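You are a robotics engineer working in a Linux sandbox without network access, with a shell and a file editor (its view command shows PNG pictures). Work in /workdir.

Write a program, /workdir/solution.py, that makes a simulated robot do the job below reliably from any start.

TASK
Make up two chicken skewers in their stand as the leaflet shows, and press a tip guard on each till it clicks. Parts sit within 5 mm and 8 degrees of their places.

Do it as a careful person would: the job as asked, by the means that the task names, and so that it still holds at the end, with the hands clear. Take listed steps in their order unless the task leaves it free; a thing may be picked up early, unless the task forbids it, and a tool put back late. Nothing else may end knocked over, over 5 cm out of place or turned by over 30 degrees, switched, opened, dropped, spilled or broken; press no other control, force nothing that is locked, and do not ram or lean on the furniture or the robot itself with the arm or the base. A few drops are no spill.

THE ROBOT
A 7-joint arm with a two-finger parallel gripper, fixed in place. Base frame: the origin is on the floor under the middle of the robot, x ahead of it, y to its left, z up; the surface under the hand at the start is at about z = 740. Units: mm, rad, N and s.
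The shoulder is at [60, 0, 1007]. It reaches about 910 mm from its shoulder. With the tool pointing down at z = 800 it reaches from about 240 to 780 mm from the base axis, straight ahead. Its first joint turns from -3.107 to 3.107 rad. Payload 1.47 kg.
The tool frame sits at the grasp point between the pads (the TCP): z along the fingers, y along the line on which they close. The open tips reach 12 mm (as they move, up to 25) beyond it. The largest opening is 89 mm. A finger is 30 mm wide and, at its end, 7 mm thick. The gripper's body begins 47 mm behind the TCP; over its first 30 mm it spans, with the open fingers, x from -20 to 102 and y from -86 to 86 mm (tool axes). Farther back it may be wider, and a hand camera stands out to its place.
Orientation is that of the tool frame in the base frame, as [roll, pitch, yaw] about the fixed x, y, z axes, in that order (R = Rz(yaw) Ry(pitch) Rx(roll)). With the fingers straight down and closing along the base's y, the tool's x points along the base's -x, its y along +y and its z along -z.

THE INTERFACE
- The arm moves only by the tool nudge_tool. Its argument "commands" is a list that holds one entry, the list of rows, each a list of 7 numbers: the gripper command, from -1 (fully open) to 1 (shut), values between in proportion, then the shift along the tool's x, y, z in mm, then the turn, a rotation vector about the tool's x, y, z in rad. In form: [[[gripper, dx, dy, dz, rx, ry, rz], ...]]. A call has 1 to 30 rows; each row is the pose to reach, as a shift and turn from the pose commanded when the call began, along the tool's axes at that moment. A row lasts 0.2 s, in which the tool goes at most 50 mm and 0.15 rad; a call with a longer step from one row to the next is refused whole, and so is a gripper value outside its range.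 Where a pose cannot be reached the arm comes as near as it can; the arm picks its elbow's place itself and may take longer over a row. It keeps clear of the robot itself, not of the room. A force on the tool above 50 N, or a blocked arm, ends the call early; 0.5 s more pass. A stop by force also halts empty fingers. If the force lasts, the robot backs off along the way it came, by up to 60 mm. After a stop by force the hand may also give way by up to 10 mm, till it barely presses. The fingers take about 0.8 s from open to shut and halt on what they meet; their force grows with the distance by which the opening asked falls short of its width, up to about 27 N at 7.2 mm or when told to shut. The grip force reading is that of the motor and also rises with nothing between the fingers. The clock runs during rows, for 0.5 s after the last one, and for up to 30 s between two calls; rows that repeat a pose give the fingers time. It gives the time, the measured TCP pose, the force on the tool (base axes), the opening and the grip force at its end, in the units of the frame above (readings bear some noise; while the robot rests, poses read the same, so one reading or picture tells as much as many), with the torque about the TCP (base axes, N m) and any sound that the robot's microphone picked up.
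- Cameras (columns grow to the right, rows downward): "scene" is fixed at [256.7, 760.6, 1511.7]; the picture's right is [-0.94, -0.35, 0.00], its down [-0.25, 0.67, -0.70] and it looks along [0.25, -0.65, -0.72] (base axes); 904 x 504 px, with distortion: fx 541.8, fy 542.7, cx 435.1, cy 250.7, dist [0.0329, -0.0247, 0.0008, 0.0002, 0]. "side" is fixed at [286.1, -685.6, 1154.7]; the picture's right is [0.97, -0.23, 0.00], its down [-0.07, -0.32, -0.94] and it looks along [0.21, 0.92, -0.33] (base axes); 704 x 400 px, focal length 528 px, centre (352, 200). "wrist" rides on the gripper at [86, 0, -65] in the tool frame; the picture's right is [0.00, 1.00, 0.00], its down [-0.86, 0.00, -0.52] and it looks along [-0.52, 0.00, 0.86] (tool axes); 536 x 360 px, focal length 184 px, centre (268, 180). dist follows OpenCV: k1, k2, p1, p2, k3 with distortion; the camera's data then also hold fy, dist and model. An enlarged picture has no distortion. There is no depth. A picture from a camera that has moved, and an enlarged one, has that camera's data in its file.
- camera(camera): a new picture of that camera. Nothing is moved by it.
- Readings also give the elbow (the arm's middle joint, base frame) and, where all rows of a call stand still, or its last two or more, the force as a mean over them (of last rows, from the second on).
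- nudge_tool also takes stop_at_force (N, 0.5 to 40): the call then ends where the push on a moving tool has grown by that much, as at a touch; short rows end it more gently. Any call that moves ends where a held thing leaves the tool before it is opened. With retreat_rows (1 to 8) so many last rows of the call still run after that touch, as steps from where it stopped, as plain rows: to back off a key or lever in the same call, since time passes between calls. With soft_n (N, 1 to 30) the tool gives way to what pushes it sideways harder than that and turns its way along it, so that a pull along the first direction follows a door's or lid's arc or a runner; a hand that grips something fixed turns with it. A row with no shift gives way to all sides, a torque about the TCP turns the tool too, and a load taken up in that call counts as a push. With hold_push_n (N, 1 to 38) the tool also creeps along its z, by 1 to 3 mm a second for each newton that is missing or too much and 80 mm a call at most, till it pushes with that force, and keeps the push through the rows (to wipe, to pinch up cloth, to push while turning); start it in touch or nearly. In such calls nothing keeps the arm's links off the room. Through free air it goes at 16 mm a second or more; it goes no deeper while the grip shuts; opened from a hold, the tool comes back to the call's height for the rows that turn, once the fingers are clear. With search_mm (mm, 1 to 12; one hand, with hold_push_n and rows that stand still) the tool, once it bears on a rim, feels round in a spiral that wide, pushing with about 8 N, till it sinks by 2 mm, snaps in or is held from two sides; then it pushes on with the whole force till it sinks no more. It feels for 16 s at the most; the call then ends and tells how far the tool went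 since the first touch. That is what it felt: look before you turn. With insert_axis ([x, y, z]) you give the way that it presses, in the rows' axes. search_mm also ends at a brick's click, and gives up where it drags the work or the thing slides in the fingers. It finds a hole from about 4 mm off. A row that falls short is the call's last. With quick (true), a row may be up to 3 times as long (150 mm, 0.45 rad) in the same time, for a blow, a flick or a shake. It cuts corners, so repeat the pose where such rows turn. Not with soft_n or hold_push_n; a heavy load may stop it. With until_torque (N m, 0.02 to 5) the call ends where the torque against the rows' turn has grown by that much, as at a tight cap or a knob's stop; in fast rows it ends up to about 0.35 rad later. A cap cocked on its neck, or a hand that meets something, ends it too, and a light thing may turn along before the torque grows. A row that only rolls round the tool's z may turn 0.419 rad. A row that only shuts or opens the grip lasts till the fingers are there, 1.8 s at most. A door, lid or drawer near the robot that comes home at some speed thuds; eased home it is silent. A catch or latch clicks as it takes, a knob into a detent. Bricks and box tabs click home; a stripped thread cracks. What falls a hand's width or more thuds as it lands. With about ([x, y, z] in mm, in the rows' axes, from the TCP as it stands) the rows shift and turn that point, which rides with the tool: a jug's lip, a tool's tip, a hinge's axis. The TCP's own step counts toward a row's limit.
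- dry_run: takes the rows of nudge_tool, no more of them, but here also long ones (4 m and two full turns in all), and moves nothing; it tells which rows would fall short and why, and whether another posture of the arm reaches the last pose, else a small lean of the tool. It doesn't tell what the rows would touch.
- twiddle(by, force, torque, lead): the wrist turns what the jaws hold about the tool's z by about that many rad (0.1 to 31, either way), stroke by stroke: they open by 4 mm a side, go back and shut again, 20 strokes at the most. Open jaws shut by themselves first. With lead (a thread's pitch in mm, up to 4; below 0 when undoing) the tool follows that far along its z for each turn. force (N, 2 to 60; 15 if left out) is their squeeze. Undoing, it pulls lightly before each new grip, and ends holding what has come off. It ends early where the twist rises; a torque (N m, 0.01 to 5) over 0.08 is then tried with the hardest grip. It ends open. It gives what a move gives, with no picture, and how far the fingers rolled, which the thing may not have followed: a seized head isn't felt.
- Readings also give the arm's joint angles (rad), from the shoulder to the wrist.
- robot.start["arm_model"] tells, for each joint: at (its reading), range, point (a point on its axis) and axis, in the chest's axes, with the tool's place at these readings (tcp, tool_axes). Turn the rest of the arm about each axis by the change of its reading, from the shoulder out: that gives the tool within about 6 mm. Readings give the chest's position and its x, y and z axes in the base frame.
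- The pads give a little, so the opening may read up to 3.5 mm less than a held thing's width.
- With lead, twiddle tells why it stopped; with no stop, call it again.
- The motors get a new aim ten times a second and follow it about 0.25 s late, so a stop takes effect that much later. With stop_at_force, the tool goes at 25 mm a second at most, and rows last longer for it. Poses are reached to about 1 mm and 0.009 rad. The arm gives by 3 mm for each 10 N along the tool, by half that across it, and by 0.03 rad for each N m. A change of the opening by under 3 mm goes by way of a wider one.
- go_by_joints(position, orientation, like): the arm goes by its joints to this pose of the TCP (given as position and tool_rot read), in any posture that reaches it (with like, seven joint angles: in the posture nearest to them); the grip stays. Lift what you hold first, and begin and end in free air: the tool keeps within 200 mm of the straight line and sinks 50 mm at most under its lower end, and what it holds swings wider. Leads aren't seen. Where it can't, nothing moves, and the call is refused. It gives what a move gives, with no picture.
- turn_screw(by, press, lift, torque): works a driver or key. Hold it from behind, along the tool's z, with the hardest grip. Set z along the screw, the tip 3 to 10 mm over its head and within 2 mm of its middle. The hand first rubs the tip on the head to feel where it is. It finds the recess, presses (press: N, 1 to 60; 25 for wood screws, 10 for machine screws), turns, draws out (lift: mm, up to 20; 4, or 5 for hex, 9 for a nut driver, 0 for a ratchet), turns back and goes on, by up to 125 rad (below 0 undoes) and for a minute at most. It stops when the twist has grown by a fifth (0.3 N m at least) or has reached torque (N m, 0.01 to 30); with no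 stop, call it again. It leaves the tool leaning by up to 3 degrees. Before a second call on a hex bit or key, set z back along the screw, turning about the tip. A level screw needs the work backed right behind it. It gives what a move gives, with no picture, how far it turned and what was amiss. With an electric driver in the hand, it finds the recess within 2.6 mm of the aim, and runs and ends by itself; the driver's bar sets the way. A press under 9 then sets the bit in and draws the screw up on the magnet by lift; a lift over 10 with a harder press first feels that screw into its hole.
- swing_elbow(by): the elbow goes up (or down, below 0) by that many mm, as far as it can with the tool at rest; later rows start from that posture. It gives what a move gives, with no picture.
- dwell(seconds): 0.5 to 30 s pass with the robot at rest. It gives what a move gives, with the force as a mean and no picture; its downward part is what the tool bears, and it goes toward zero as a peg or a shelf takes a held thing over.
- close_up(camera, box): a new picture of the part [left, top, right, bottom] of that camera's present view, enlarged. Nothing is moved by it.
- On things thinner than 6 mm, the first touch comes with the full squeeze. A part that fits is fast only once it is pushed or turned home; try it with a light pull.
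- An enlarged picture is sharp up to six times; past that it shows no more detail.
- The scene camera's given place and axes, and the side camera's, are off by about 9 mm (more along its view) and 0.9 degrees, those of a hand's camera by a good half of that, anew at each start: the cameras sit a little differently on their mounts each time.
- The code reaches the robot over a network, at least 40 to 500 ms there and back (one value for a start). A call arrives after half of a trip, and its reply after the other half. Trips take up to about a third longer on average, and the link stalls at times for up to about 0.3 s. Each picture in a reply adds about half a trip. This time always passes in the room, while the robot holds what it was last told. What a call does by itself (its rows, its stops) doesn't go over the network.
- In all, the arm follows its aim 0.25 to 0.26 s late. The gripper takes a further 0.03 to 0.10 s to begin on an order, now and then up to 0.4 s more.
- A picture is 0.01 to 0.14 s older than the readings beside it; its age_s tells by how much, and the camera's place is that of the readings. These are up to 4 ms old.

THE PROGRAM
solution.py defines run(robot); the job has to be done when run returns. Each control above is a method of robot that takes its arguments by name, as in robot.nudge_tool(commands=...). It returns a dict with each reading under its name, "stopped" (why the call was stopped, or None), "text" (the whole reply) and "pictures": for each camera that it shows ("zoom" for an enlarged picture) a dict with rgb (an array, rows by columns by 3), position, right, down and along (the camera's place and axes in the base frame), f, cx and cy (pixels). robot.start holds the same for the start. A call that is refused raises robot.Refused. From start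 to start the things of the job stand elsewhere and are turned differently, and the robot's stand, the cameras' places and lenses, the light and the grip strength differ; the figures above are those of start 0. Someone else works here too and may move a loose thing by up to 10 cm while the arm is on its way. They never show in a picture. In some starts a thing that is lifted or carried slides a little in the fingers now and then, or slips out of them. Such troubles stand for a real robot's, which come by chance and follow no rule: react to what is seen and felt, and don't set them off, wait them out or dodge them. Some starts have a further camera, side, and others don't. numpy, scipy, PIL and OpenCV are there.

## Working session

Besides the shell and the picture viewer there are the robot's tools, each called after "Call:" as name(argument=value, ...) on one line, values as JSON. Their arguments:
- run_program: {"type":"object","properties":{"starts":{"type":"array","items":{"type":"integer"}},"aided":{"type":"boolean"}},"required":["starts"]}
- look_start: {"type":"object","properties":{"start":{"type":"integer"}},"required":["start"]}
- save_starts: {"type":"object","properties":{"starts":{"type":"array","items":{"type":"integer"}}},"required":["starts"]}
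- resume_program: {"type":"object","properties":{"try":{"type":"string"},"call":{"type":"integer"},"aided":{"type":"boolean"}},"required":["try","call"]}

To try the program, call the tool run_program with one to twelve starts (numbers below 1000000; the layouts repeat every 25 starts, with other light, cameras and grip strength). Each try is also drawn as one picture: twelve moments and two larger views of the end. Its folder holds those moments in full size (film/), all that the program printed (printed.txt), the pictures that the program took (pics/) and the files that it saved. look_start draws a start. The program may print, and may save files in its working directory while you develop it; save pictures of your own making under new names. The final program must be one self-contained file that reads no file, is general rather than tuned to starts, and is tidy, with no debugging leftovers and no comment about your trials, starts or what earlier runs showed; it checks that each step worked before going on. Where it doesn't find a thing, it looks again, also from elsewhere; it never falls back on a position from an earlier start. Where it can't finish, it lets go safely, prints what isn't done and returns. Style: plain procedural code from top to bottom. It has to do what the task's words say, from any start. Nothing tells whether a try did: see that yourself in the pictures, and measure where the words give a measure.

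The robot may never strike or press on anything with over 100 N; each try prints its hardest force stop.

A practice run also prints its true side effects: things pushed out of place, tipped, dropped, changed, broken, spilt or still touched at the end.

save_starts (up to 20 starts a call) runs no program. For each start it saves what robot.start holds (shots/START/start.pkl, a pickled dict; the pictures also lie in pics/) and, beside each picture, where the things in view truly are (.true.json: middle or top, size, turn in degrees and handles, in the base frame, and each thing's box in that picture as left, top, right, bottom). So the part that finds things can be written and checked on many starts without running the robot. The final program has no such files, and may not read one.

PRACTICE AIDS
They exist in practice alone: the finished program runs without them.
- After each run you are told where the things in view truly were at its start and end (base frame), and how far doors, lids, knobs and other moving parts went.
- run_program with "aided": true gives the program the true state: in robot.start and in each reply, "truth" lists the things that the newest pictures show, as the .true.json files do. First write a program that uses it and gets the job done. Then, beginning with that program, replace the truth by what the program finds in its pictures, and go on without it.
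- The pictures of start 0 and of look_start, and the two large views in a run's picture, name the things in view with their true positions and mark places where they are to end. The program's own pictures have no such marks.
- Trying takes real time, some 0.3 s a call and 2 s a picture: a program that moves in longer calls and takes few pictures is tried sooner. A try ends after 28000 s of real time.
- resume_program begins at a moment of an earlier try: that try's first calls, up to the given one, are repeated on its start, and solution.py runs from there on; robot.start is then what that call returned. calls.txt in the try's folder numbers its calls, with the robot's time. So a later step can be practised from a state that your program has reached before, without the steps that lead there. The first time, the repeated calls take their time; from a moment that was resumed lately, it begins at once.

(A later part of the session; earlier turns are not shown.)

View /workdir/runs/012_start100/film.png

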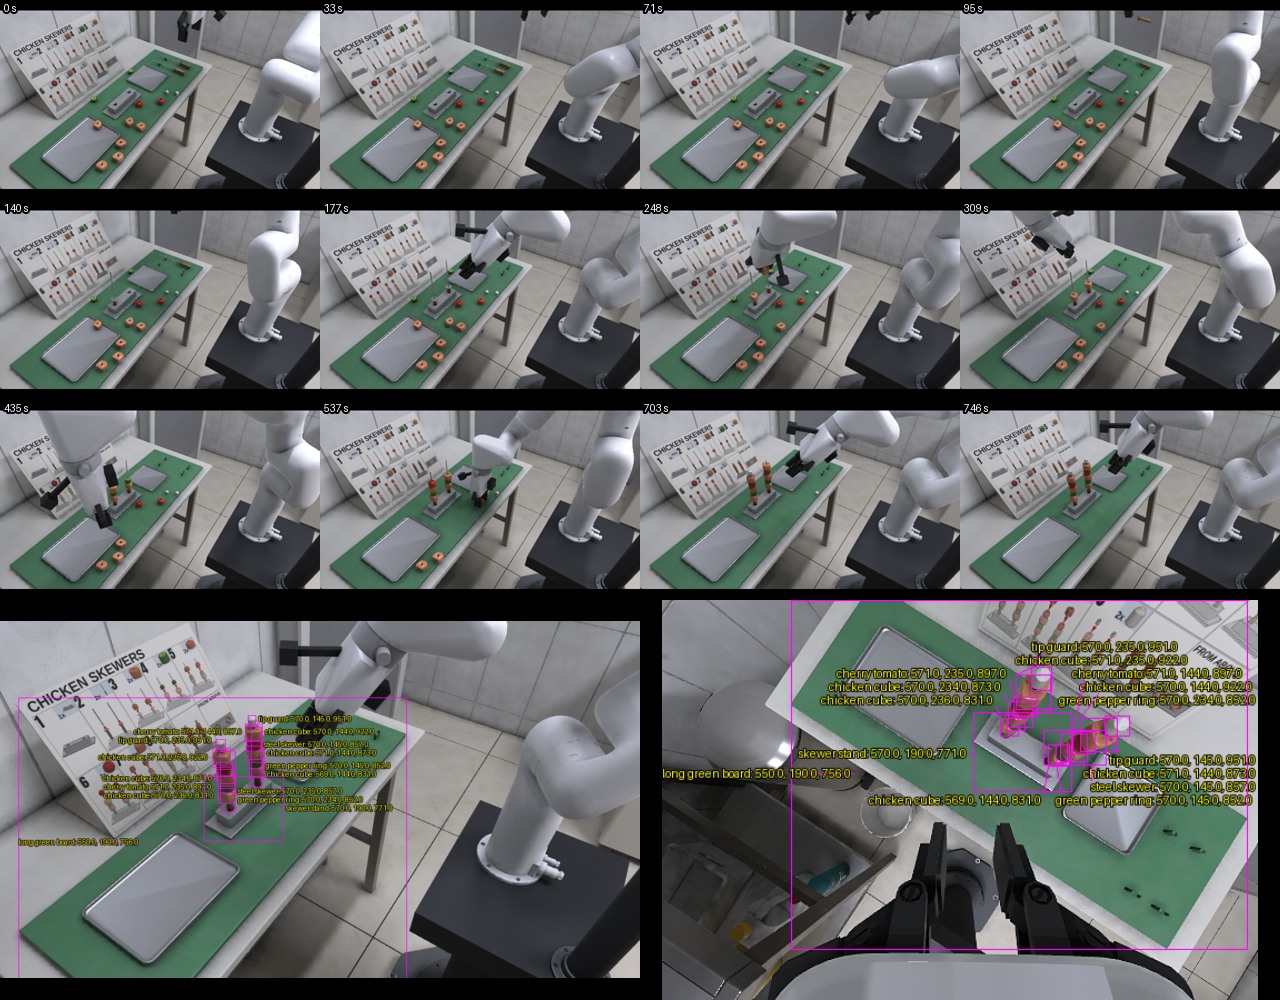

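Call:
run_program(starts=[101,103,104,107,114,116,118,123], aided=true)

```text
start 101: the program ran to its end; ended at 644 s after 399 calls; force stops 0; side effects: skewer chicken12 is still touched; picture: runs/013_start101/film.png
truly, at the start (base frame, mm): steel skewer middle [474.0, 291.0, 771.0], turned -45.0 degrees; chicken cube middle [303.0, 643.0, 766.0], turned -67.0 degrees; green pepper ring middle [515.0, 442.0, 763.0], turned 85.0 degrees; chicken cube middle [58.0, 522.0, 766.0], turned 131.0 degrees; cherry tomato middle [342.0, 569.0, 766.0], turned -169.0 degrees; chicken cube middle [-15.0, 605.0, 766.0], turned 172.0 degrees; steel skewer middle [517.0, 248.0, 771.0], turned -45.0 degrees; chicken cube middle [176.0, 354.0, 755.0], turned -139.0 degrees; green pepper ring middle [389.0, 512.0, 763.0], turned 65.0 degrees; chicken cube middle [57.0, 772.0, 770.0], turned -52.0 degrees; cherry tomato middle [273.0, 376.0, 766.0], turned 123.0 degrees; chicken cube middle [112.0, 616.0, 770.0], turned 108.0 degrees; tip guard middle [462.0, 496.0, 763.0], turned -22.0 degrees; tip guard middle [208.0, 460.0, 763.0], turned -60.0 degrees; skewer stand middle [269.0, 537.0, 771.0], turned -45.0 degrees; long green board middle [255.0, 523.0, 756.0], turned -45.0 degrees
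truly, at the end (base frame, mm): steel skewer middle [237.0, 569.0, 857.0], turned -60.0 degrees; chicken cube middle [237.0, 569.0, 873.0], turned 84.0 degrees; green pepper ring middle [302.0, 506.0, 852.0], turned -142.0 degrees; chicken cube middle [301.0, 506.0, 831.0], turned 66.0 degrees; cherry tomato middle [238.0, 569.0, 897.0], turned -1.0 degrees; chicken cube middle [-15.0, 605.0, 766.0], turned 172.0 degrees; steel skewer middle [301.0, 506.0, 857.0], turned 23.0 degrees; chicken cube middle [301.0, 506.0, 873.0], turned -74.0 degrees; green pepper ring middle [236.0, 570.0, 852.0], turned -98.0 degrees; chicken cube middle [236.0, 565.0, 965.0], turned 65.0 degrees; cherry tomato middle [302.0, 506.0, 897.0], turned -61.0 degrees; chicken cube middle [238.0, 569.0, 831.0], turned 46.0 degrees; tip guard middle [462.0, 496.0, 763.0], turned -22.0 degrees; tip guard middle [208.0, 460.0, 763.0], turned -60.0 degrees; skewer stand middle [269.0, 537.0, 771.0], turned -45.0 degrees; long green board middle [255.0, 523.0, 756.0], turned -45.0 degrees
Not finished: missed

start 103: the program ran to its end; ended at 105 s after 75 calls; force stops 0; side effects: skewer is still touched; picture: runs/013_start103/film.png
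truly, at the start (base frame, mm): steel skewer middle [510.0, 255.0, 771.0], turned -45.0 degrees; chicken cube middle [258.0, 412.0, 766.0], turned 98.0 degrees; green pepper ring middle [335.0, 239.0, 763.0], turned -16.0 degrees; chicken cube middle [365.0, 543.0, 766.0], turned 87.0 degrees; cherry tomato middle [285.0, 368.0, 766.0], turned -133.0 degrees; chicken cube middle [53.0, 476.0, 755.0], turned -142.0 degrees; steel skewer middle [552.0, 213.0, 771.0], turned -45.0 degrees; chicken cube middle [214.0, 479.0, 766.0], turned -177.0 degrees; green pepper ring middle [552.0, 416.0, 763.0], turned 71.0 degrees; chicken cube middle [163.0, 619.0, 770.0], turned 84.0 degrees; cherry tomato middle [274.0, 311.0, 766.0], turned 72.0 degrees; chicken cube middle [322.0, 593.0, 766.0], turned 116.0 degrees; tip guard middle [146.0, 405.0, 749.0], turned 21.0 degrees; tip guard middle [593.0, 349.0, 763.0], turned -144.0 degrees; steel vegetable tray middle [453.0, 368.0, 760.0], turned -45.0 degrees
truly, at the end (base frame, mm): steel skewer middle [269.0, 537.0, 884.0], turned -89.0 degrees; chicken cube middle [258.0, 412.0, 766.0], turned 98.0 degrees; green pepper ring middle [335.0, 239.0, 763.0], turned -16.0 degrees; chicken cube middle [365.0, 543.0, 766.0], turned 87.0 degrees; cherry tomato middle [285.0, 368.0, 766.0], turned -133.0 degrees; chicken cube middle [53.0, 476.0, 755.0], turned -142.0 degrees; steel skewer middle [552.0, 213.0, 771.0], turned -45.0 degrees; chicken cube middle [214.0, 479.0, 766.0], turned -177.0 degrees; green pepper ring middle [552.0, 416.0, 763.0], turned 71.0 degrees; chicken cube middle [163.0, 619.0, 770.0], turned 84.0 degrees; cherry tomato middle [274.0, 311.0, 766.0], turned 72.0 degrees; chicken cube middle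 [322.0, 593.0, 766.0], turned 116.0 degrees; tip guard middle [146.0, 405.0, 749.0], turned 21.0 degrees; tip guard middle [593.0, 349.0, 763.0], turned -144.0 degrees; skewer stand middle [304.0, 502.0, 771.0], turned -45.0 degrees; long green board middle [290.0, 488.0, 756.0], turned -45.0 degrees
Not finished: missed

start 104: the program ran to its end; ended at 96 s after 73 calls; force stops 0; side effects: skewer is still touched; picture: runs/013_start104/film.png
truly, at the start (base frame, mm): steel skewer middle [441.0, -130.0, 771.0], turned -90.0 degrees; chicken cube middle [324.0, 101.0, 766.0], turned -136.0 degrees; green pepper ring middle [559.0, 137.0, 763.0], turned -35.0 degrees; chicken cube middle [500.0, 373.0, 770.0], turned -56.0 degrees; cherry tomato middle [389.0, 108.0, 766.0], turned -38.0 degrees; chicken cube middle [351.0, 211.0, 766.0], turned -8.0 degrees; steel skewer middle [441.0, -190.0, 771.0], turned -90.0 degrees; chicken cube middle [356.0, 161.0, 766.0], turned 10.0 degrees; green pepper ring middle [281.0, -232.0, 752.0], turned -88.0 degrees; chicken cube middle [553.0, 215.0, 766.0], turned 39.0 degrees; cherry tomato middle [286.0, 202.0, 752.0], turned 163.0 degrees; chicken cube middle [314.0, 361.0, 766.0], turned 113.0 degrees; tip guard middle [375.0, 265.0, 763.0], turned -37.0 degrees; tip guard middle [282.0, -2.0, 749.0], turned 51.0 degrees; steel vegetable tray middle [480.0, -10.0, 760.0], turned -90.0 degrees; skewer stand middle [470.0, 190.0, 771.0], turned -90.0 degrees
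truly, at the end (base frame, mm): steel skewer middle [469.0, 235.0, 884.0], turned -124.0 degrees; chicken cube middle [324.0, 101.0, 766.0], turned -136.0 degrees; green pepper ring middle [559.0, 137.0, 763.0], turned -35.0 degrees; chicken cube middle [500.0, 373.0, 770.0], turned -56.0 degrees; cherry tomato middle [389.0, 108.0, 766.0], turned -38.0 degrees; chicken cube middle [351.0, 211.0, 766.0], turned -8.0 degrees; steel skewer middle [441.0, -190.0, 771.0], turned -90.0 degrees; chicken cube middle [356.0, 161.0, 766.0], turned 10.0 degrees; green pepper ring middle [281.0, -232.0, 752.0], turned -88.0 degrees; chicken cube middle [553.0, 215.0, 766.0], turned 39.0 degrees; cherry tomato middle [286.0, 202.0, 752.0], turned 163.0 degrees; chicken cube middle [314.0, 361.0, 766.0], turned 113.0 degrees; tip guard middle [375.0, 265.0, 763.0], turned -37.0 degrees; tip guard middle [282.0, -2.0, 749.0], turned 51.0 degrees; skewer stand middle [470.0, 190.0, 771.0], turned -90.0 degrees; long green board middle [450.0, 190.0, 756.0], turned -90.0 degrees
Not finished: missed

start 107: the program ran to its end; ended at 783 s after 540 calls; force stops 0; side effects: none; picture: runs/013_start107/film.png
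truly, at the start (base frame, mm): steel skewer middle [474.0, 291.0, 771.0], turned -45.0 degrees; chicken cube middle [127.0, 638.0, 770.0], turned 6.0 degrees; green pepper ring middle [341.0, 247.0, 763.0], turned 126.0 degrees; chicken cube middle [221.0, 430.0, 766.0], turned -112.0 degrees; cherry tomato middle [353.0, 398.0, 770.0], turned -122.0 degrees; chicken cube middle [103.0, 725.0, 770.0], turned 43.0 degrees; steel skewer middle [517.0, 248.0, 771.0], turned -45.0 degrees; chicken cube middle [276.0, 627.0, 766.0], turned 132.0 degrees; green pepper ring middle [170.0, 539.0, 763.0], turned 154.0 degrees; chicken cube middle [115.0, 476.0, 766.0], turned 121.0 degrees; cherry tomato middle [415.0, 482.0, 770.0], turned 150.0 degrees; chicken cube middle [6.0, 562.0, 766.0], turned -62.0 degrees; tip guard middle [569.0, 250.0, 763.0], turned -26.0 degrees; tip guard middle [235.0, 473.0, 763.0], turned -44.0 degrees; steel vegetable tray middle [417.0, 403.0, 760.0], turned -45.0 degrees; skewer stand middle [269.0, 537.0, 771.0], turned -45.0 degrees
truly, at the end (base frame, mm): steel skewer middle [207.0, 546.0, 784.0], turned -137.0 degrees; chicken cube middle [237.0, 568.0, 800.0], turned 46.0 degrees; green pepper ring middle [302.0, 505.0, 852.0], turned 17.0 degrees; chicken cube middle [237.0, 568.0, 891.0], turned 63.0 degrees; cherry tomato middle [237.0, 565.0, 866.0], turned -37.0 degrees; chicken cube middle [301.0, 505.0, 873.0], turned 105.0 degrees; steel skewer middle [301.0, 506.0, 857.0], turned 19.0 degrees; chicken cube middle [237.0, 565.0, 842.0], turned 81.0 degrees; green pepper ring middle [239.0, 571.0, 821.0], turned 126.0 degrees; chicken cube middle [301.0, 507.0, 831.0], turned 66.0 degrees; cherry tomato middle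 [302.0, 505.0, 897.0], turned -97.0 degrees; chicken cube middle [302.0, 505.0, 922.0], turned 85.0 degrees; tip guard middle [301.0, 506.0, 951.0], turned 30.0 degrees; tip guard middle [238.0, 575.0, 912.0], turned 85.0 degrees; skewer stand middle [269.0, 537.0, 771.0], turned -45.0 degrees; long green board middle [255.0, 523.0, 756.0], turned -45.0 degrees

start 114: the program ran to its end; ended at 118 s after 73 calls; force stops 0; side effects: skewer is still touched; picture: runs/013_start114/film.png
truly, at the start (base frame, mm): steel skewer middle [474.0, 291.0, 771.0], turned -45.0 degrees; chicken cube middle [166.0, 600.0, 766.0], turned -142.0 degrees; green pepper ring middle [291.0, 339.0, 763.0], turned -165.0 degrees; chicken cube middle [288.0, 428.0, 766.0], turned 39.0 degrees; cherry tomato middle [277.0, 656.0, 766.0], turned -172.0 degrees; chicken cube middle [-11.0, 610.0, 766.0], turned -143.0 degrees; steel skewer middle [517.0, 248.0, 771.0], turned -45.0 degrees; chicken cube middle [72.0, 557.0, 766.0], turned -49.0 degrees; green pepper ring middle [289.0, 258.0, 749.0], turned -66.0 degrees; chicken cube middle [151.0, 528.0, 766.0], turned 86.0 degrees; cherry tomato middle [562.0, 212.0, 766.0], turned 11.0 degrees; chicken cube middle [311.0, 611.0, 766.0], turned 48.0 degrees; tip guard middle [512.0, 127.0, 749.0], turned -86.0 degrees; tip guard middle [368.0, 565.0, 763.0], turned -25.0 degrees; skewer stand middle [269.0, 537.0, 771.0], turned -45.0 degrees; long green board middle [255.0, 523.0, 756.0], turned -45.0 degrees
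truly, at the end (base frame, mm): steel skewer middle [237.0, 570.0, 882.0], turned -1.0 degrees; chicken cube middle [166.0, 600.0, 766.0], turned -142.0 degrees; green pepper ring middle [291.0, 339.0, 763.0], turned -165.0 degrees; chicken cube middle [288.0, 428.0, 766.0], turned 39.0 degrees; cherry tomato middle [277.0, 656.0, 766.0], turned -172.0 degrees; chicken cube middle [-11.0, 610.0, 766.0], turned -143.0 degrees; steel skewer middle [517.0, 248.0, 771.0], turned -45.0 degrees; chicken cube middle [72.0, 557.0, 766.0], turned -49.0 degrees; green pepper ring middle [289.0, 258.0, 749.0], turned -66.0 degrees; chicken cube middle [151.0, 528.0, 766.0], turned 86.0 degrees; cherry tomato middle [562.0, 212.0, 766.0], turned 11.0 degrees; chicken cube middle [311.0, 611.0, 766.0], turned 48.0 degrees; tip guard middle [512.0, 127.0, 749.0], turned -86.0 degrees; tip guard middle [368.0, 565.0, 763.0], turned -25.0 degrees; skewer stand middle [269.0, 537.0, 771.0], turned -45.0 degrees; long green board middle [255.0, 523.0, 756.0], turned -45.0 degrees
Not finished: missed

start 116: the program ran to its end; ended at 780 s after 538 calls; force stops 0; side effects: none; picture: runs/013_start116/film.png
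truly, at the start (base frame, mm): steel skewer middle [441.0, -230.0, 771.0], turned -90.0 degrees; chicken cube middle [372.0, 6.0, 766.0], turned -136.0 degrees; green pepper ring middle [393.0, 73.0, 763.0], turned 172.0 degrees; chicken cube middle [283.0, 152.0, 758.0], turned 80.0 degrees; cherry tomato middle [463.0, -86.0, 770.0], turned -82.0 degrees; chicken cube middle [486.0, 340.0, 770.0], turned -2.0 degrees; steel skewer middle [441.0, -290.0, 771.0], turned -90.0 degrees; chicken cube middle [318.0, 101.0, 766.0], turned -172.0 degrees; green pepper ring middle [282.0, -260.0, 752.0], turned 89.0 degrees; chicken cube middle [450.0, 254.0, 770.0], turned -177.0 degrees; cherry tomato middle [322.0, 206.0, 766.0], turned 68.0 degrees; chicken cube middle [320.0, 430.0, 766.0], turned -50.0 degrees; tip guard middle [316.0, -299.0, 763.0], turned -6.0 degrees; tip guard middle [446.0, -365.0, 749.0], turned 16.0 degrees; skewer stand middle [470.0, 90.0, 771.0], turned -90.0 degrees; long green board middle [450.0, 90.0, 756.0], turned -90.0 degrees
truly, at the end (base frame, mm): steel skewer middle [470.0, 135.0, 857.0], turned 179.0 degrees; chicken cube middle [469.0, 135.0, 873.0], turned 40.0 degrees; green pepper ring middle [469.0, 134.0, 852.0], turned 110.0 degrees; chicken cube middle [470.0, 45.0, 873.0], turned 60.0 degrees; cherry tomato middle [469.0, 44.0, 897.0], turned -121.0 degrees; chicken cube middle [471.0, 135.0, 922.0], turned 20.0 degrees; steel skewer middle [470.0, 45.0, 857.0], turned -5.0 degrees; chicken cube middle [469.0, 45.0, 831.0], turned 20.0 degrees; green pepper ring middle [470.0, 46.0, 852.0], turned -68.0 degrees; chicken cube middle [469.0, 136.0, 831.0], turned -179.0 degrees; cherry tomato middle [470.0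, 136.0, 897.0], turned -152.0 degrees; chicken cube middle [469.0, 45.0, 922.0], turned 40.0 degrees; tip guard middle [470.0, 135.0, 951.0], turned 131.0 degrees; tip guard middle [470.0, 45.0, 951.0], turned 44.0 degrees; steel vegetable tray middle [480.0, -110.0, 760.0], turned -90.0 degrees; skewer stand middle [470.0, 90.0, 771.0], turned -90.0 degrees

start 118: the program ran to its end; ended at 912 s after 587 calls; force stops 0; side effects: none; picture: runs/013_start118/film.png
truly, at the start (base frame, mm): steel skewer middle [397.0, -439.0, 771.0], turned -135.0 degrees; chicken cube middle [732.0, -65.0, 770.0], turned -160.0 degrees; green pepper ring middle [389.0, -359.0, 763.0], turned 156.0 degrees; chicken cube middle [492.0, -167.0, 766.0], turned -171.0 degrees; cherry tomato middle [278.0, -482.0, 766.0], turned -43.0 degrees; chicken cube middle [757.0, -263.0, 766.0], turned 147.0 degrees; steel skewer middle [354.0, -482.0, 771.0], turned -135.0 degrees; chicken cube middle [671.0, 6.0, 766.0], turned -122.0 degrees; green pepper ring middle [387.0, -228.0, 754.0], turned 41.0 degrees; chicken cube middle [878.0, -21.0, 770.0], turned -142.0 degrees; cherry tomato middle [552.0, -206.0, 766.0], turned 134.0 degrees; chicken cube middle [646.0, -88.0, 766.0], turned 1.0 degrees; tip guard middle [617.0, -443.0, 763.0], turned 105.0 degrees; tip guard middle [339.0, -308.0, 763.0], turned -171.0 degrees; skewer stand middle [643.0, -233.0, 771.0], turned -135.0 degrees; long green board middle [629.0, -219.0, 756.0], turned -135.0 degrees
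truly, at the end (base frame, mm): steel skewer middle [676.0, -202.0, 857.0], turned -118.0 degrees; chicken cube middle [612.0, -265.0, 831.0], turned -26.0 degrees; green pepper ring middle [613.0, -265.0, 852.0], turned -97.0 degrees; chicken cube middle [677.0, -201.0, 873.0], turned -5.0 degrees; cherry tomato middle [612.0, -265.0, 897.0], turned -42.0 degrees; chicken cube middle [612.0, -264.0, 922.0], turned -5.0 degrees; steel skewer middle [612.0, -265.0, 857.0], turned -65.0 degrees; chicken cube middle [613.0, -265.0, 873.0], turned 15.0 degrees; green pepper ring middle [676.0, -202.0, 852.0], turned -142.0 degrees; chicken cube middle [676.0, -202.0, 922.0], turned -25.0 degrees; cherry tomato middle [676.0, -201.0, 897.0], turned 53.0 degrees; chicken cube middle [675.0, -201.0, 831.0], turned -44.0 degrees; tip guard middle [676.0, -202.0, 951.0], turned 64.0 degrees; tip guard middle [612.0, -265.0, 951.0], turned 172.0 degrees; steel vegetable tray middle [509.0, -382.0, 760.0], turned -135.0 degrees; skewer stand middle [643.0, -233.0, 771.0], turned -135.0 degrees

start 123: the program ran to its end; ended at 836 s after 497 calls; force stops 0; side effects: none; picture: runs/013_start123/film.png
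truly, at the start (base frame, mm): steel skewer middle [391.0, -80.0, 771.0], turned -90.0 degrees; chicken cube middle [413.0, 411.0, 770.0], turned -115.0 degrees; green pepper ring middle [260.0, -111.0, 763.0], turned 154.0 degrees; chicken cube middle [281.0, 505.0, 766.0], turned -89.0 degrees; cherry tomato middle [496.0, 170.0, 766.0], turned 109.0 degrees; chicken cube middle [513.0, 273.0, 766.0], turned -150.0 degrees; steel skewer middle [391.0, -140.0, 771.0], turned -90.0 degrees; chicken cube middle [339.0, 269.0, 766.0], turned -29.0 degrees; green pepper ring middle [402.0, -13.0, 767.0], turned 102.0 degrees; chicken cube middle [262.0, 405.0, 766.0], turned -85.0 degrees; cherry tomato middle [320.0, 93.0, 766.0], turned 50.0 degrees; chicken cube middle [512.0, 327.0, 766.0], turned -65.0 degrees; tip guard middle [303.0, 210.0, 763.0], turned 127.0 degrees; tip guard middle [306.0, 159.0, 763.0], turned 31.0 degrees; skewer stand middle [420.0, 240.0, 771.0], turned -90.0 degrees; long green board middle [400.0, 240.0, 756.0], turned -90.0 degrees
truly, at the end (base frame, mm): steel skewer middle [420.0, 285.0, 857.0], turned -120.0 degrees; chicken cube middle [420.0, 196.0, 873.0], turned 60.0 degrees; green pepper ring middle [421.0, 196.0, 852.0], turned 132.0 degrees; chicken cube middle [421.0, 195.0, 922.0], turned 40.0 degrees; cherry tomato middle [422.0, 285.0, 897.0], turned -117.0 degrees; chicken cube middle [422.0, 285.0, 831.0], turned 2.0 degrees; steel skewer middle [420.0, 195.0, 857.0], turned -5.0 degrees; chicken cube middle [421.0, 284.0, 873.0], turned 39.0 degrees; green pepper ring middle [420.0, 285.0, 852.0], turned 89.0 degrees; chicken cube middle [422.0, 285.0, 922.0], turned 20.0 degrees; cherry tomato middle [421.0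, 195.0, 897.0], turned 113.0 degrees; chicken cube middle [421.0, 196.0, 831.0], turned 20.0 degrees; tip guard middle [420.0, 285.0, 951.0], turned 58.0 degrees; tip guard middle [420.0, 195.0, 951.0], turned 24.0 degrees; skewer stand middle [420.0, 240.0, 771.0], turned -90.0 degrees; chicken skewers leaflet middle [676.0, 204.0, 873.0], turned -91.0 degrees
```

```bash
cd /workdir; for s in 103 104 114; do echo == $s; tail -14 runs/013_start$s/trace.txt | grep -v -E "come_above|cpu" | cut -c1-130; done; echo == 107; grep -m1 -A17 pregrasp runs/013_start107/trace.txt | cut -c1-170; echo == 101; tail -14 runs/013_start101/trace.txt | grep -E "view|mount/deliver" | cut -c1-130
```

```text
== 103
  #63 t87 mount/pick_up/glide [520.7, 267.5, 784.5] F [0.3, -0.3, 0.2] gap 25.5  
  #64 t88 pick_up/set_fingers/glide [521.0, 267.2, 784.3] F [0.6, 0.6, 0.6] gap 4.1  {'mean force': [0.26, 0.01, -0.04]}
   view 30 pick_up TRUTH skewer d[0.4 0.7 0.1] yaw-45 tilt90
  #66 t91 pick_up/withdraw/glide [521.6, 267.3, 840.2] F [0.1, 0.1, -0.6] gap 4.1  
  #67 t92 pick_up/withdraw/glide [519.5, 264.4, 1048.5] F [0.0, -0.3, -1.9] gap 4.1  
   view 31 deliver TRUTH skewer d[-0.4 -0.7 -0.4] yaw-89 tilt0
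  #72 t103 mount/deliver/glide [255.6, 535.6, 908.0] F [-0.5, 0.3, -0.2] gap 4.1  
  #73 t104 mount/deliver/glide [255.6, 536.5, 900.2] F [-0.6, -0.1, 1.3] gap 4.1 stopped in row 4: the force on the tool changed b
   view 32 deliver TRUTH skewer d[-0.1  0.6  0.2] yaw-89 tilt0
== 104
   view 29 pick_up TRUTH skewer d[0.4 0.1 0.1] yaw-90 tilt90
pregrasp skewer [-0.12  0.11  0.03] [-0.52  0.27  0.  ] q0.52
  #63 t80 mount/pick_up/glide [457.0, -130.5, 785.8] F [0.2, 0.3, 0.0] gap 25.8  
  #64 t82 pick_up/set_fingers/glide [456.8, -130.2, 785.5] F [-0.1, 1.0, 0.6] gap 4.1  {'mean force': [-0.02, 0.49, -0.1]}
   view 30 pick_up TRUTH skewer d[0.5 0.  0.1] yaw-90 tilt90
  #66 t83 pick_up/withdraw/glide [455.9, -129.9, 841.7] F [-1.1, 0.2, 0.9] gap 4.1  
  #67 t85 pick_up/withdraw/glide [456.7, -129.5, 1047.6] F [-0.4, -0.2, -1.2] gap 4.1  
   view 31 deliver TRUTH skewer d[-0.7 -0.2 -0.1] yaw-123 tilt3
  #71 t94 mount/deliver/glide [456.5, 241.9, 906.5] F [-0.3, 0.0, -0.6] gap 4.1  
  #72 t96 mount/deliver/glide [456.4, 242.3, 899.6] F [-0.5, -0.5, 0.5] gap 4.1 stopped in row 4: the force on the tool changed by
   view 32 deliver TRUTH skewer d[-0.2 -0.   0.7] yaw-124 tilt3
== 114
   view 29 pick_up TRUTH skewer d[-1.4  0.1  0.1] yaw-45 tilt90
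pregrasp skewer [0.08 0.16 0.07] [-0.06  0.21  0.  ] q0.62
  #63 t102 mount/pick_up/glide [485.5, 299.3, 787.7] F [-0.8, 0.3, -0.6] gap 25.6  
  #64 t104 pick_up/set_fingers/glide [484.6, 299.9, 788.0] F [-1.2, 2.9, -1.0] gap 3.9  {'mean force': [-1.03, 1.22, -0.07]}
   view 30 pick_up TRUTH skewer d[-0.5 -1.1  0. ] yaw-45 tilt90
  #66 t106 pick_up/withdraw/glide [484.5, 299.6, 842.9] F [-0.2, 0.9, -1.0] gap 3.9  
  #67 t108 pick_up/withdraw/glide [484.2, 298.7, 1045.5] F [0.4, 0.2, -1.1] gap 3.9  
   view 31 deliver TRUTH skewer d[-0.6  0.2 -0.8] yaw1 tilt0
  #71 t116 mount/deliver/glide [237.7, 553.7, 903.1] F [-0.1, -0.3, -0.4] gap 3.9  
  #72 t118 mount/deliver/glide [237.1, 553.5, 895.3] F [-0.5, 0.6, -0.4] gap 3.9 stopped in row 3: the force on the tool changed b
   view 32 deliver TRUTH skewer d[-0.  -0.6 -0.7] yaw-1 tilt0
== 107
pregrasp skewer [ 0.01  0.31 -0.08] [-0.05  0.15  0.  ] q0.71
  #63 t84 mount/pick_up/glide [484.9, 298.4, 787.5] F [-0.8, 0.0, 0.3] gap 26.2  
  #64 t85 pick_up/set_fingers/glide [484.3, 299.5, 787.8] F [-2.0, 1.9, 0.5] gap 3.9  {'mean force': [-0.59, 1.05, 0.05]}
   view 30 pick_up TRUTH skewer d[-0.7  0.2 -1.4] yaw-45 tilt90
  #66 t87 pick_up/withdraw/glide [484.4, 298.9, 843.3] F [0.2, 0.0, 0.8] gap 3.9  
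  #67 t89 pick_up/withdraw/glide [483.8, 298.5, 1044.1] F [0.0, 0.5, -0.2] gap 3.9  
   REFUSED go_by_joints make_skewers/mount/deliver/come_above/travel/swing {'position': array([ 229.53,  554.56, 1143.  ]), 'like': array([ 1.24, -0.02,  0.32,  2.3 ,  0.
  #68 t92 come_above/travel/swing [236.6, 316.6, 1188.8] F [0.0, 0.5, -0.7] gap 3.9  
   REFUSED go_by_joints make_skewers/mount/deliver/come_above/travel/swing {'position': array([ 229.53,  554.56, 1143.  ]), 'like': array([ 1.24, -0.02,  0.32,  2.3 ,  0.
   view 31 deliver TRUTH skewer d[ 0.3 -0.1 -1.1] yaw-5 tilt78
  #70 t99 mount/deliver/glide [230.7, 555.0, 904.1] F [0.8, 0.3, -0.5] gap 3.9  
  #71 t101 mount/deliver/glide [231.1, 554.0, 870.9] F [0.2, -0.1, -0.4] gap 3.9  
   view 32 deliver TRUTH skewer d[-0.2  0.5 -1.2] yaw-5 tilt78
  #73 t102 deliver/set_fingers/glide [229.9, 554.4, 871.0] F [-0.5, 0.1, 1.0] gap 25.8  {'mean force': [-0.2, -0.07, 0.02]}
  #74 t104 deliver/withdraw/glide [229.6, 554.2, 922.7] F [0.3, -0.5, 1.2] gap 25.8  
  #75 t106 deliver/withdraw/glide [231.2, 556.3, 1143.9] F [0.3, -0.1, 0.0] gap 25.8  
NEWPLACE ('steel skewer', 207.0, 546.0, 784.0) -146.0 76
NEWPLACE ('tip guard', 285.0, 453.0, 763.0) 142.0 0
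== 101
   view 140 pick_up TRUTH chicken d[-0.8  0.2  0.3] yaw-52 tilt0
   view 141 pick_up TRUTH chicken d[-0.8  0.1  0.3] yaw-51 tilt0
   view 142 deliver TRUTH chicken d[-0.6 -1.6 -0.6] yaw65 tilt0
  #395 t642 mount/deliver/glide [238.9, 568.7, 995.7] F [0.7, 0.3, -0.3] gap 28.7  {'out of reach, approached as far as the arm ca
  #396 t643 mount/deliver/glide [238.9, 570.8, 985.2] F [0.7, 0.4, -0.3] gap 28.7 stopped in row 5: the force on the tool changed 
   view 143 deliver TRUTH chicken d[-0.3 -0.4  0.1] yaw65 tilt0
```

```bash
cd /workdir && for s in 101 107 116 118 123; do echo == $s; python - <<EOF
import re,numpy as np
L=open('runs/013_start$s/trace.txt').read().split('\n')
for l in L:
    m=re.search(r'view \d+ (deliver|pick_up) TRUTH (\w+) d\[(.*)\] yaw.* tilt(\d+)',l)
    if m:
        d=np.array(m[3].split(),float)
        if np.abs(d).max()>2 or (m[1]=='deliver' and int(m[4])>1): print(l[:120])
    elif 'NEWPLACE' in l:
        z=float(l.split(',')[3].split(')')[0])
        if z<800: print(l)
    elif re.search(r'REFUSED|NONE|leant|thud|left|survey',l) or ("{'" in l and 'snap' not in l and 'mean force' not in l): print(l[:200])
EOF
done
```

```text
== 101
survey ch1.07 ch1.04 ch1.02 ch1.00 ch1.00 ch0.97 gu1.00 gu0.98 gu0.64 gu0.51 pe1.10 pe1.03 sk1.03 sk0.97 to1.03 to0.95
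   REFUSED go_by_joints make_skewers/mount/deliver/come_above/travel/swing {'position': array([ 223.76,  561.15, 1143.  ]), 'like': array([ 1.42, -0.04,  0.16,  2.06, -1.59,  1.02, -1.17]), 'orientati
plan NONE chicken [304.47 642.25 765.73]
   REFUSED go_by_joints make_skewers/mount/deliver/come_above/travel/swing {'position': array([ 233.56,  564.9 , 1050.  ]), 'like': array([ 1.31,  0.01,  0.03,  2.02, -0.59,  0.61, -2.19]), 'orientati
plan NONE chicken [304.34 642.44 765.73]
   view 83 deliver TRUTH pepper d[-1.6  1.1  2.9] yaw-97 tilt0
  #393 t640 deliver/come_above/glide [236.1, 561.9, 1015.9] F [-0.5, 0.0, -0.6] gap 28.7  {'out of reach, approached as far as the arm can': 'row 3 (row 3: the arm is stretched; short by 16.0 mm and 0
  #395 t642 mount/deliver/glide [238.9, 568.7, 995.7] F [0.7, 0.3, -0.3] gap 28.7  {'out of reach, approached as far as the arm can': 'row 4 (row 4: the arm is stretched; short by 8.0 mm and 0.0 rad)'
== 107
survey ch1.05 ch1.05 ch1.02 ch1.00 ch0.99 ch0.98 gu1.00 gu0.96 gu0.62 gu0.51 gu0.50 gu0.50 gu0.50 pe1.03 pe0.97 sk1.03 sk1.00 to1.09 to0.95
   REFUSED go_by_joints make_skewers/mount/deliver/come_above/travel/swing {'position': array([ 229.53,  554.56, 1143.  ]), 'like': array([ 1.24, -0.02,  0.32,  2.3 ,  0.87, -0.67,  2.52]), 'orientati
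   REFUSED go_by_joints make_skewers/mount/deliver/come_above/travel/swing {'position': array([ 229.53,  554.56, 1143.  ]), 'like': array([ 1.24, -0.02,  0.32,  2.3 ,  0.87, -0.67,  2.52]), 'orientati
   view 31 deliver TRUTH skewer d[ 0.3 -0.1 -1.1] yaw-5 tilt78
   view 32 deliver TRUTH skewer d[-0.2  0.5 -1.2] yaw-5 tilt78
NEWPLACE ('steel skewer', 207.0, 546.0, 784.0) -146.0 76
NEWPLACE ('tip guard', 285.0, 453.0, 763.0) 142.0 0
plan NONE chicken [277.74 626.53 766.78]
plan NONE chicken [277.63 626.87 766.78]
   view 100 deliver TRUTH pepper d[ 1.4 -0.2 -1.4] yaw17 tilt2
   REFUSED go_by_joints make_skewers/mount/deliver/come_above/travel/swing {'position': array([ 303.05,  497.88, 1050.  ]), 'like': array([ 1.04, -0.02, -0.06,  1.98,  0.55,  0.87,  2.  ]), 'orientati
NEWPLACE ('cherry tomato', 429.0, 411.0, 770.0) 155.0 0
   view 140 deliver TRUTH tomato d[-1.1 -0.1 -1.5] yaw-36 tilt4
   view 141 deliver TRUTH tomato d[-0.7 -0.4 -1. ] yaw-36 tilt4
== 116
survey ch1.08 ch1.08 ch1.05 ch1.02 ch1.02 gu0.99 gu0.64 gu0.63 gu0.56 gu0.54 pe1.01 pe0.96 sk0.99 to1.05 to0.84
   REFUSED go_by_joints make_skewers/mount/choose_plan/examine/look_round/look/travel/swing {'position': array([ 118.22, -290.09, 1047.  ]), 'like': array([-1.37, -0.67,  0.  ,  2.4 ,  0.  ,  1.37,  0
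   REFUSED go_by_joints make_skewers/mount/choose_plan/examine/look_round/look/travel/swing {'position': array([ 118.22, -290.09, 1047.  ]), 'like': array([-1.37, -0.67,  0.  ,  2.4 ,  0.  ,  1.37,  0
   view 116 deliver TRUTH chicken d[ 0.3 -0.2 -1.8] yaw61 tilt2
   view 117 deliver TRUTH chicken d[ 0.2  0.4 -1.2] yaw61 tilt2
survey ch1.05 ch1.02 gu1.00 gu0.63 gu0.61 gu0.58 gu0.52 gu0.50 to0.84
== 118
survey ch1.06 ch1.06 ch1.02 ch1.01 ch0.99 ch0.99 gu0.94 gu0.84 gu0.55 pe1.09 pe0.98 sk1.04 sk1.00 to1.02 to0.98
   REFUSED go_by_joints make_skewers/mount/choose_plan/examine/look_round/look/travel/swing {'position': array([ 226.7 , -298.01, 1047.  ]), 'like': array([-1.06, -0.93,  0.  ,  2.75, -0.  ,  0.77,  0
   REFUSED go_by_joints make_skewers/mount/choose_plan/examine/look_round/look/travel/swing {'position': array([ 226.7 , -298.01, 1047.  ]), 'like': array([-1.06, -0.93,  0.  ,  2.75, -0.  ,  0.77,  0
plan NONE chicken [ 757.05 -262.94  766.  ]
   REFUSED go_by_joints make_skewers/mount/deliver/come_above/travel/swing {'position': array([ 668.88, -193.99, 1050.  ]), 'like': array([-0.2 ,  0.17, -0.04,  1.83, -0.55,  0.62, -2.24]), 'orientati
plan NONE chicken [ 756.73 -263.18  766.  ]
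   view 82 deliver TRUTH pepper d[-0.3 -0.4  0.7] yaw-142 tilt5
   view 83 deliver TRUTH pepper d[ 0.1 -0.5  0.4] yaw-142 tilt5
plan NONE chicken [ 757.13 -262.9   766.  ]
plan NONE chicken [ 757.01 -262.79  766.  ]
   REFUSED go_by_joints make_skewers/mount/deliver/come_above/travel/swing {'position': array([ 605.59, -266.57, 1050.  ]), 'like': array([-0.59,  0.16,  0.02,  1.77,  0.53,  0.89,  2.04]), 'orientati
   REFUSED go_by_joints make_skewers/mount/choose_plan/examine/look_round/look/travel/swing {'position': array([ 190.58, -325.38, 1047.  ]), 'like': array([-1.19, -0.96,  0.  ,  2.81, -0.  ,  0.65,  0
   REFUSED go_by_joints make_skewers/mount/choose_plan/examine/look_round/look/travel/swing {'position': array([ 190.58, -325.38, 1047.  ]), 'like': array([-1.19, -0.96,  0.  ,  2.81, -0.  ,  0.65,  0
   REFUSED go_by_joints make_skewers/mount/choose_plan/examine/look_round/look/travel/swing {'position': array([ 204.54, -360.32, 1047.  ]), 'like': array([-1.19, -0.7 ,  0.  ,  2.61, -0.  ,  0.71,  0
   REFUSED go_by_joints make_skewers/mount/choose_plan/examine/look_round/look/travel/swing {'position': array([ 204.54, -360.32, 1047.  ]), 'like': array([-1.19, -0.7 ,  0.  ,  2.61, -0.  ,  0.71,  0
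plan NONE chicken [ 757.25 -262.51  766.  ]
plan NONE chicken [ 757.18 -262.81  766.  ]
plan NONE chicken [ 757.18 -262.81  766.  ]
NEWPLACE ('chicken cube', 334.0, -471.0, 766.0) 163.0 0
survey ch0.95 gu0.91 gu0.84 gu0.53 gu0.50
   REFUSED go_by_joints make_skewers/mount/choose_plan/examine/look_round/look/travel/swing {'position': array([ 239.7 , -305.74, 1047.  ]), 'like': array([-1.04, -0.96,  0.  ,  2.83, -0.  ,  0.59,  0
   REFUSED go_by_joints make_skewers/mount/choose_plan/examine/look_round/look/travel/swing {'position': array([ 239.7 , -305.74, 1047.  ]), 'like': array([-1.04, -0.96,  0.  ,  2.83, -0.  ,  0.59,  0
   REFUSED go_by_joints make_skewers/mount/choose_plan/examine/look_round/look/travel/swing {'position': array([ 166.54, -296.63, 1047.  ]), 'like': array([-1.23, -0.81,  0.  ,  2.55, -0.  ,  1.12,  0
   REFUSED go_by_joints make_skewers/mount/choose_plan/examine/look_round/look/travel/swing {'position': array([ 166.54, -296.63, 1047.  ]), 'like': array([-1.23, -0.81,  0.  ,  2.55, -0.  ,  1.12,  0
== 123
survey ch1.03 ch1.02 ch1.01 ch1.01 ch0.99 ch0.98 gu1.02 gu0.98 gu0.59 gu0.57 gu0.52 gu0.52 gu0.51 gu0.51 gu0.50 pe1.07 pe0.86 sk1.03 sk1.01 to1.03 to0.92
NEWPLACE ('chicken cube', 511.0, 219.0, 766.0) -150.0 0
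```

```bash
cd /workdir && ls && wc -l src/*.py dev/*.py && cat build.sh && cat src/00_head.py src/05_shapes.py
```

```text
__pycache__
arm.py
build.sh
core.py
dev
dev0.py
e1.py
e2.py
e3.py
e4.py
e5.py
e6.py
ed.py
ik0.py
lib0.py
mont.py
off.py
pics
plan_all.sh
runs
shots
solution.py
src
start0
t1.py
t10.py
t11.py
t2.py
t3.py
t4.py
t5.py
t6.py
t7.py
t8.py
t9.py
v
   29 src/00_head.py
   42 src/05_shapes.py
  128 src/10_fit.py
   87 src/20_arm.py
  138 src/30_look.py
   50 src/35_relief.py
   68 src/40_spot.py
   54 src/45_pose.py
   63 src/50_find.py
  137 src/60_plan.py
  123 src/70_act.py
   20 src/90_run.py
   12 dev/collect1.py
   33 dev/full.py
   33 dev/trace.py
 1017 total
#!/bin/bash
# usage: build.sh [dev files...]
cd /workdir; python - "$@" <<'PY'
import sys,glob
parts=[open(f).read().strip('\n') for f in sorted(glob.glob('src/*.py'))]
open('core.py','w').write('\n\n\n'.join(parts)+'\n')
open('solution.py','w').write('\n\n\n'.join(parts+[open('dev/%s.py'%f).read().strip('\n') for f in sys.argv[1:]])+'\n')
PY
python -m py_compile solution.py && wc -l solution.py
"""Makes up two chicken skewers in their stand, as the leaflet shows. Lengths in mm, angles in rad."""
from itertools import product
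from types import SimpleNamespace

import cv2
import numpy as np
from scipy.linalg import block_diag
from scipy.spatial.transform import Rotation

UP = np.array([0.0, 0.0, 1.0])
DEGREE = np.pi / 180
RECIPE = [("chicken", (1, 20)), ("pepper", (None, None)), ("chicken", (40, 60)), ("tomato", (None, None)),
          ("chicken", (20, 40)), ("guard", (None, None))]
TABLE_TOP = 740.0
BOARD_SIZE = (300, 880, 14)
BOARD_COLOUR = np.float32([0.335, 0.495, 0.39])
BOARD_RESTS = list(product((-93, 42), (-320, -380)))
RELIEF_SIZE = (900, 1500)
SURE_SCORE = 0.6
BENT_ELBOW = 0.65
GOOD_FIT = 0.22
TILTS = np.array([-57, -45, -30, -15, 0, 10, 18, 25, 32, 38, 45, 55, 65, 78, 90, 120, 150]) * DEGREE
TIP_HEIGHT = 165
TRAY_SIZES = ((170, 230), (150, 150))
HOLE_OFFSET = 45
TRAVEL_HEIGHT = 1018
FULL_OPENING = 88.6
CLEAR_EDGE = 5.0
ON_TABLE = np.eye(6)[[0, 1, 5]]
def lathe(profile, count=36):
    """Points on a body turned about z; the profile lists (radius, z)."""
    angles = np.arange(count) * 2 * np.pi / count
    return np.concatenate([np.column_stack([r * np.cos(angles), r * np.sin(angles), np.full(count, z)])
                           for r, z in profile])


def slab(width, length, levels, corner):
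    """Points on an upright block with rounded corners."""
    quarter = lathe([(corner, z) for z in levels], 24).reshape(len(levels), 24, 3)[:, :7].reshape(-1, 3)
    quarter += [width / 2 - corner, length / 2 - corner, 0]
    return np.concatenate([quarter * [x, y, 1] for x in (1, -1) for y in (1, -1)])


def pierced(upper_profile, rings):
    """A piece that is alike at both ends, with rings (radius, z) showing round its hole."""
    body = lathe(upper_profile + [(r, -z) for r, z in upper_profile])
    return [(body, 0, 48)] + [(lathe([(r, end * z)], 18), end, 16) for r, z in rings for end in (1, -1)]


# A shape lists convex parts: their points, the end they are seen from (0: from anywhere), their edge samples.
STAND = [(slab(69.6, 180, [6], 0.1), 0, 120), (slab(40.4, 140.4, [6, 34], 4), 0, 60),
         (slab(40.4, 140.4, [34], 4), 1, 80),
         *[(lathe([(8.5, 34)]) + [0, y, 0], 1, 30) for y in (-HOLE_OFFSET, HOLE_OFFSET)]]
CUBE_RADII = np.array([14.2, 14.0, 14.3, 15.1, 16.1, 16.5, 15.8, 14.7, 14.0, 13.7, 13.9, 14.5,
                       15.5, 16.7, 17.6, 17.4, 16.7, 16.0, 15.4, 15.1, 15.1, 15.2, 15.4, 15.1,
                       14.5, 13.8, 13.6, 13.8, 14.5, 15.6, 17.1, 18.6, 18.9, 17.9, 16.4, 15.1])
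SHAPES = dict(
    chicken=pierced([(CUBE_RADII, 8), (0.97 * CUBE_RADII, 10.8), (0.86 * CUBE_RADII, 12)], [(3.5, 10.8)]),
    pepper=pierced([(13, 9)], [(9.5, 9), (3.2, 7.5)]),
    tomato=pierced([(14.5 * np.sqrt(1 - (z / 13.5) ** 2), z) for z in np.linspace(0.9, 12.5, 8)], [(3.35, 11.5)]),
    guard=[(lathe([(7.5, -9), (7.5, 4.8), (3.6, 9)]), 0, 40), (lathe([(7.5, 4.8)]), 1, 20), (lathe([(3.6, 9)]), 1, 8)],
    skewer=[(lathe([(5.8, -96), (6.8, -95), (6.8, -41)], 24), 0, 60), (lathe([(13, -41), (13, -38)], 24), 0, 60),
            (lathe([(1.9, -38), (1.9, 88), (0.6, 96)], 12), 0, 80)])
WIDTH = dict(chicken=29.1, pepper=25.9, tomato=28.7, guard=15.1, skewer=3.9)
LEANS = dict(chicken=(0, 35, 65, 90, 180), pepper=(0, 35, 65, 90), tomato=(0, 20, 42, 65, 88),
             guard=(0, 40, 90, 130, 180), skewer=(90, 80))
GRIP_SPOT = dict(skewer=9)
HOLD_DEPTHS = dict(chicken=(16, 18, 20, 22, 24, 27), pepper=(18, 20, 22, 24, 26), tomato=(15, 17, 19, 21, 22.5),
                   guard=(18, 20, 22, 24), skewer=(16.5, 19, 21))
BULK = dict(chicken=(20, 27), pepper=(16, 24), tomato=(17, 27), guard=(11, 19), skewer=(32, 31))
HEIGHT = dict(chicken=24, pepper=18, tomato=25, guard=18, skewer=192)
```

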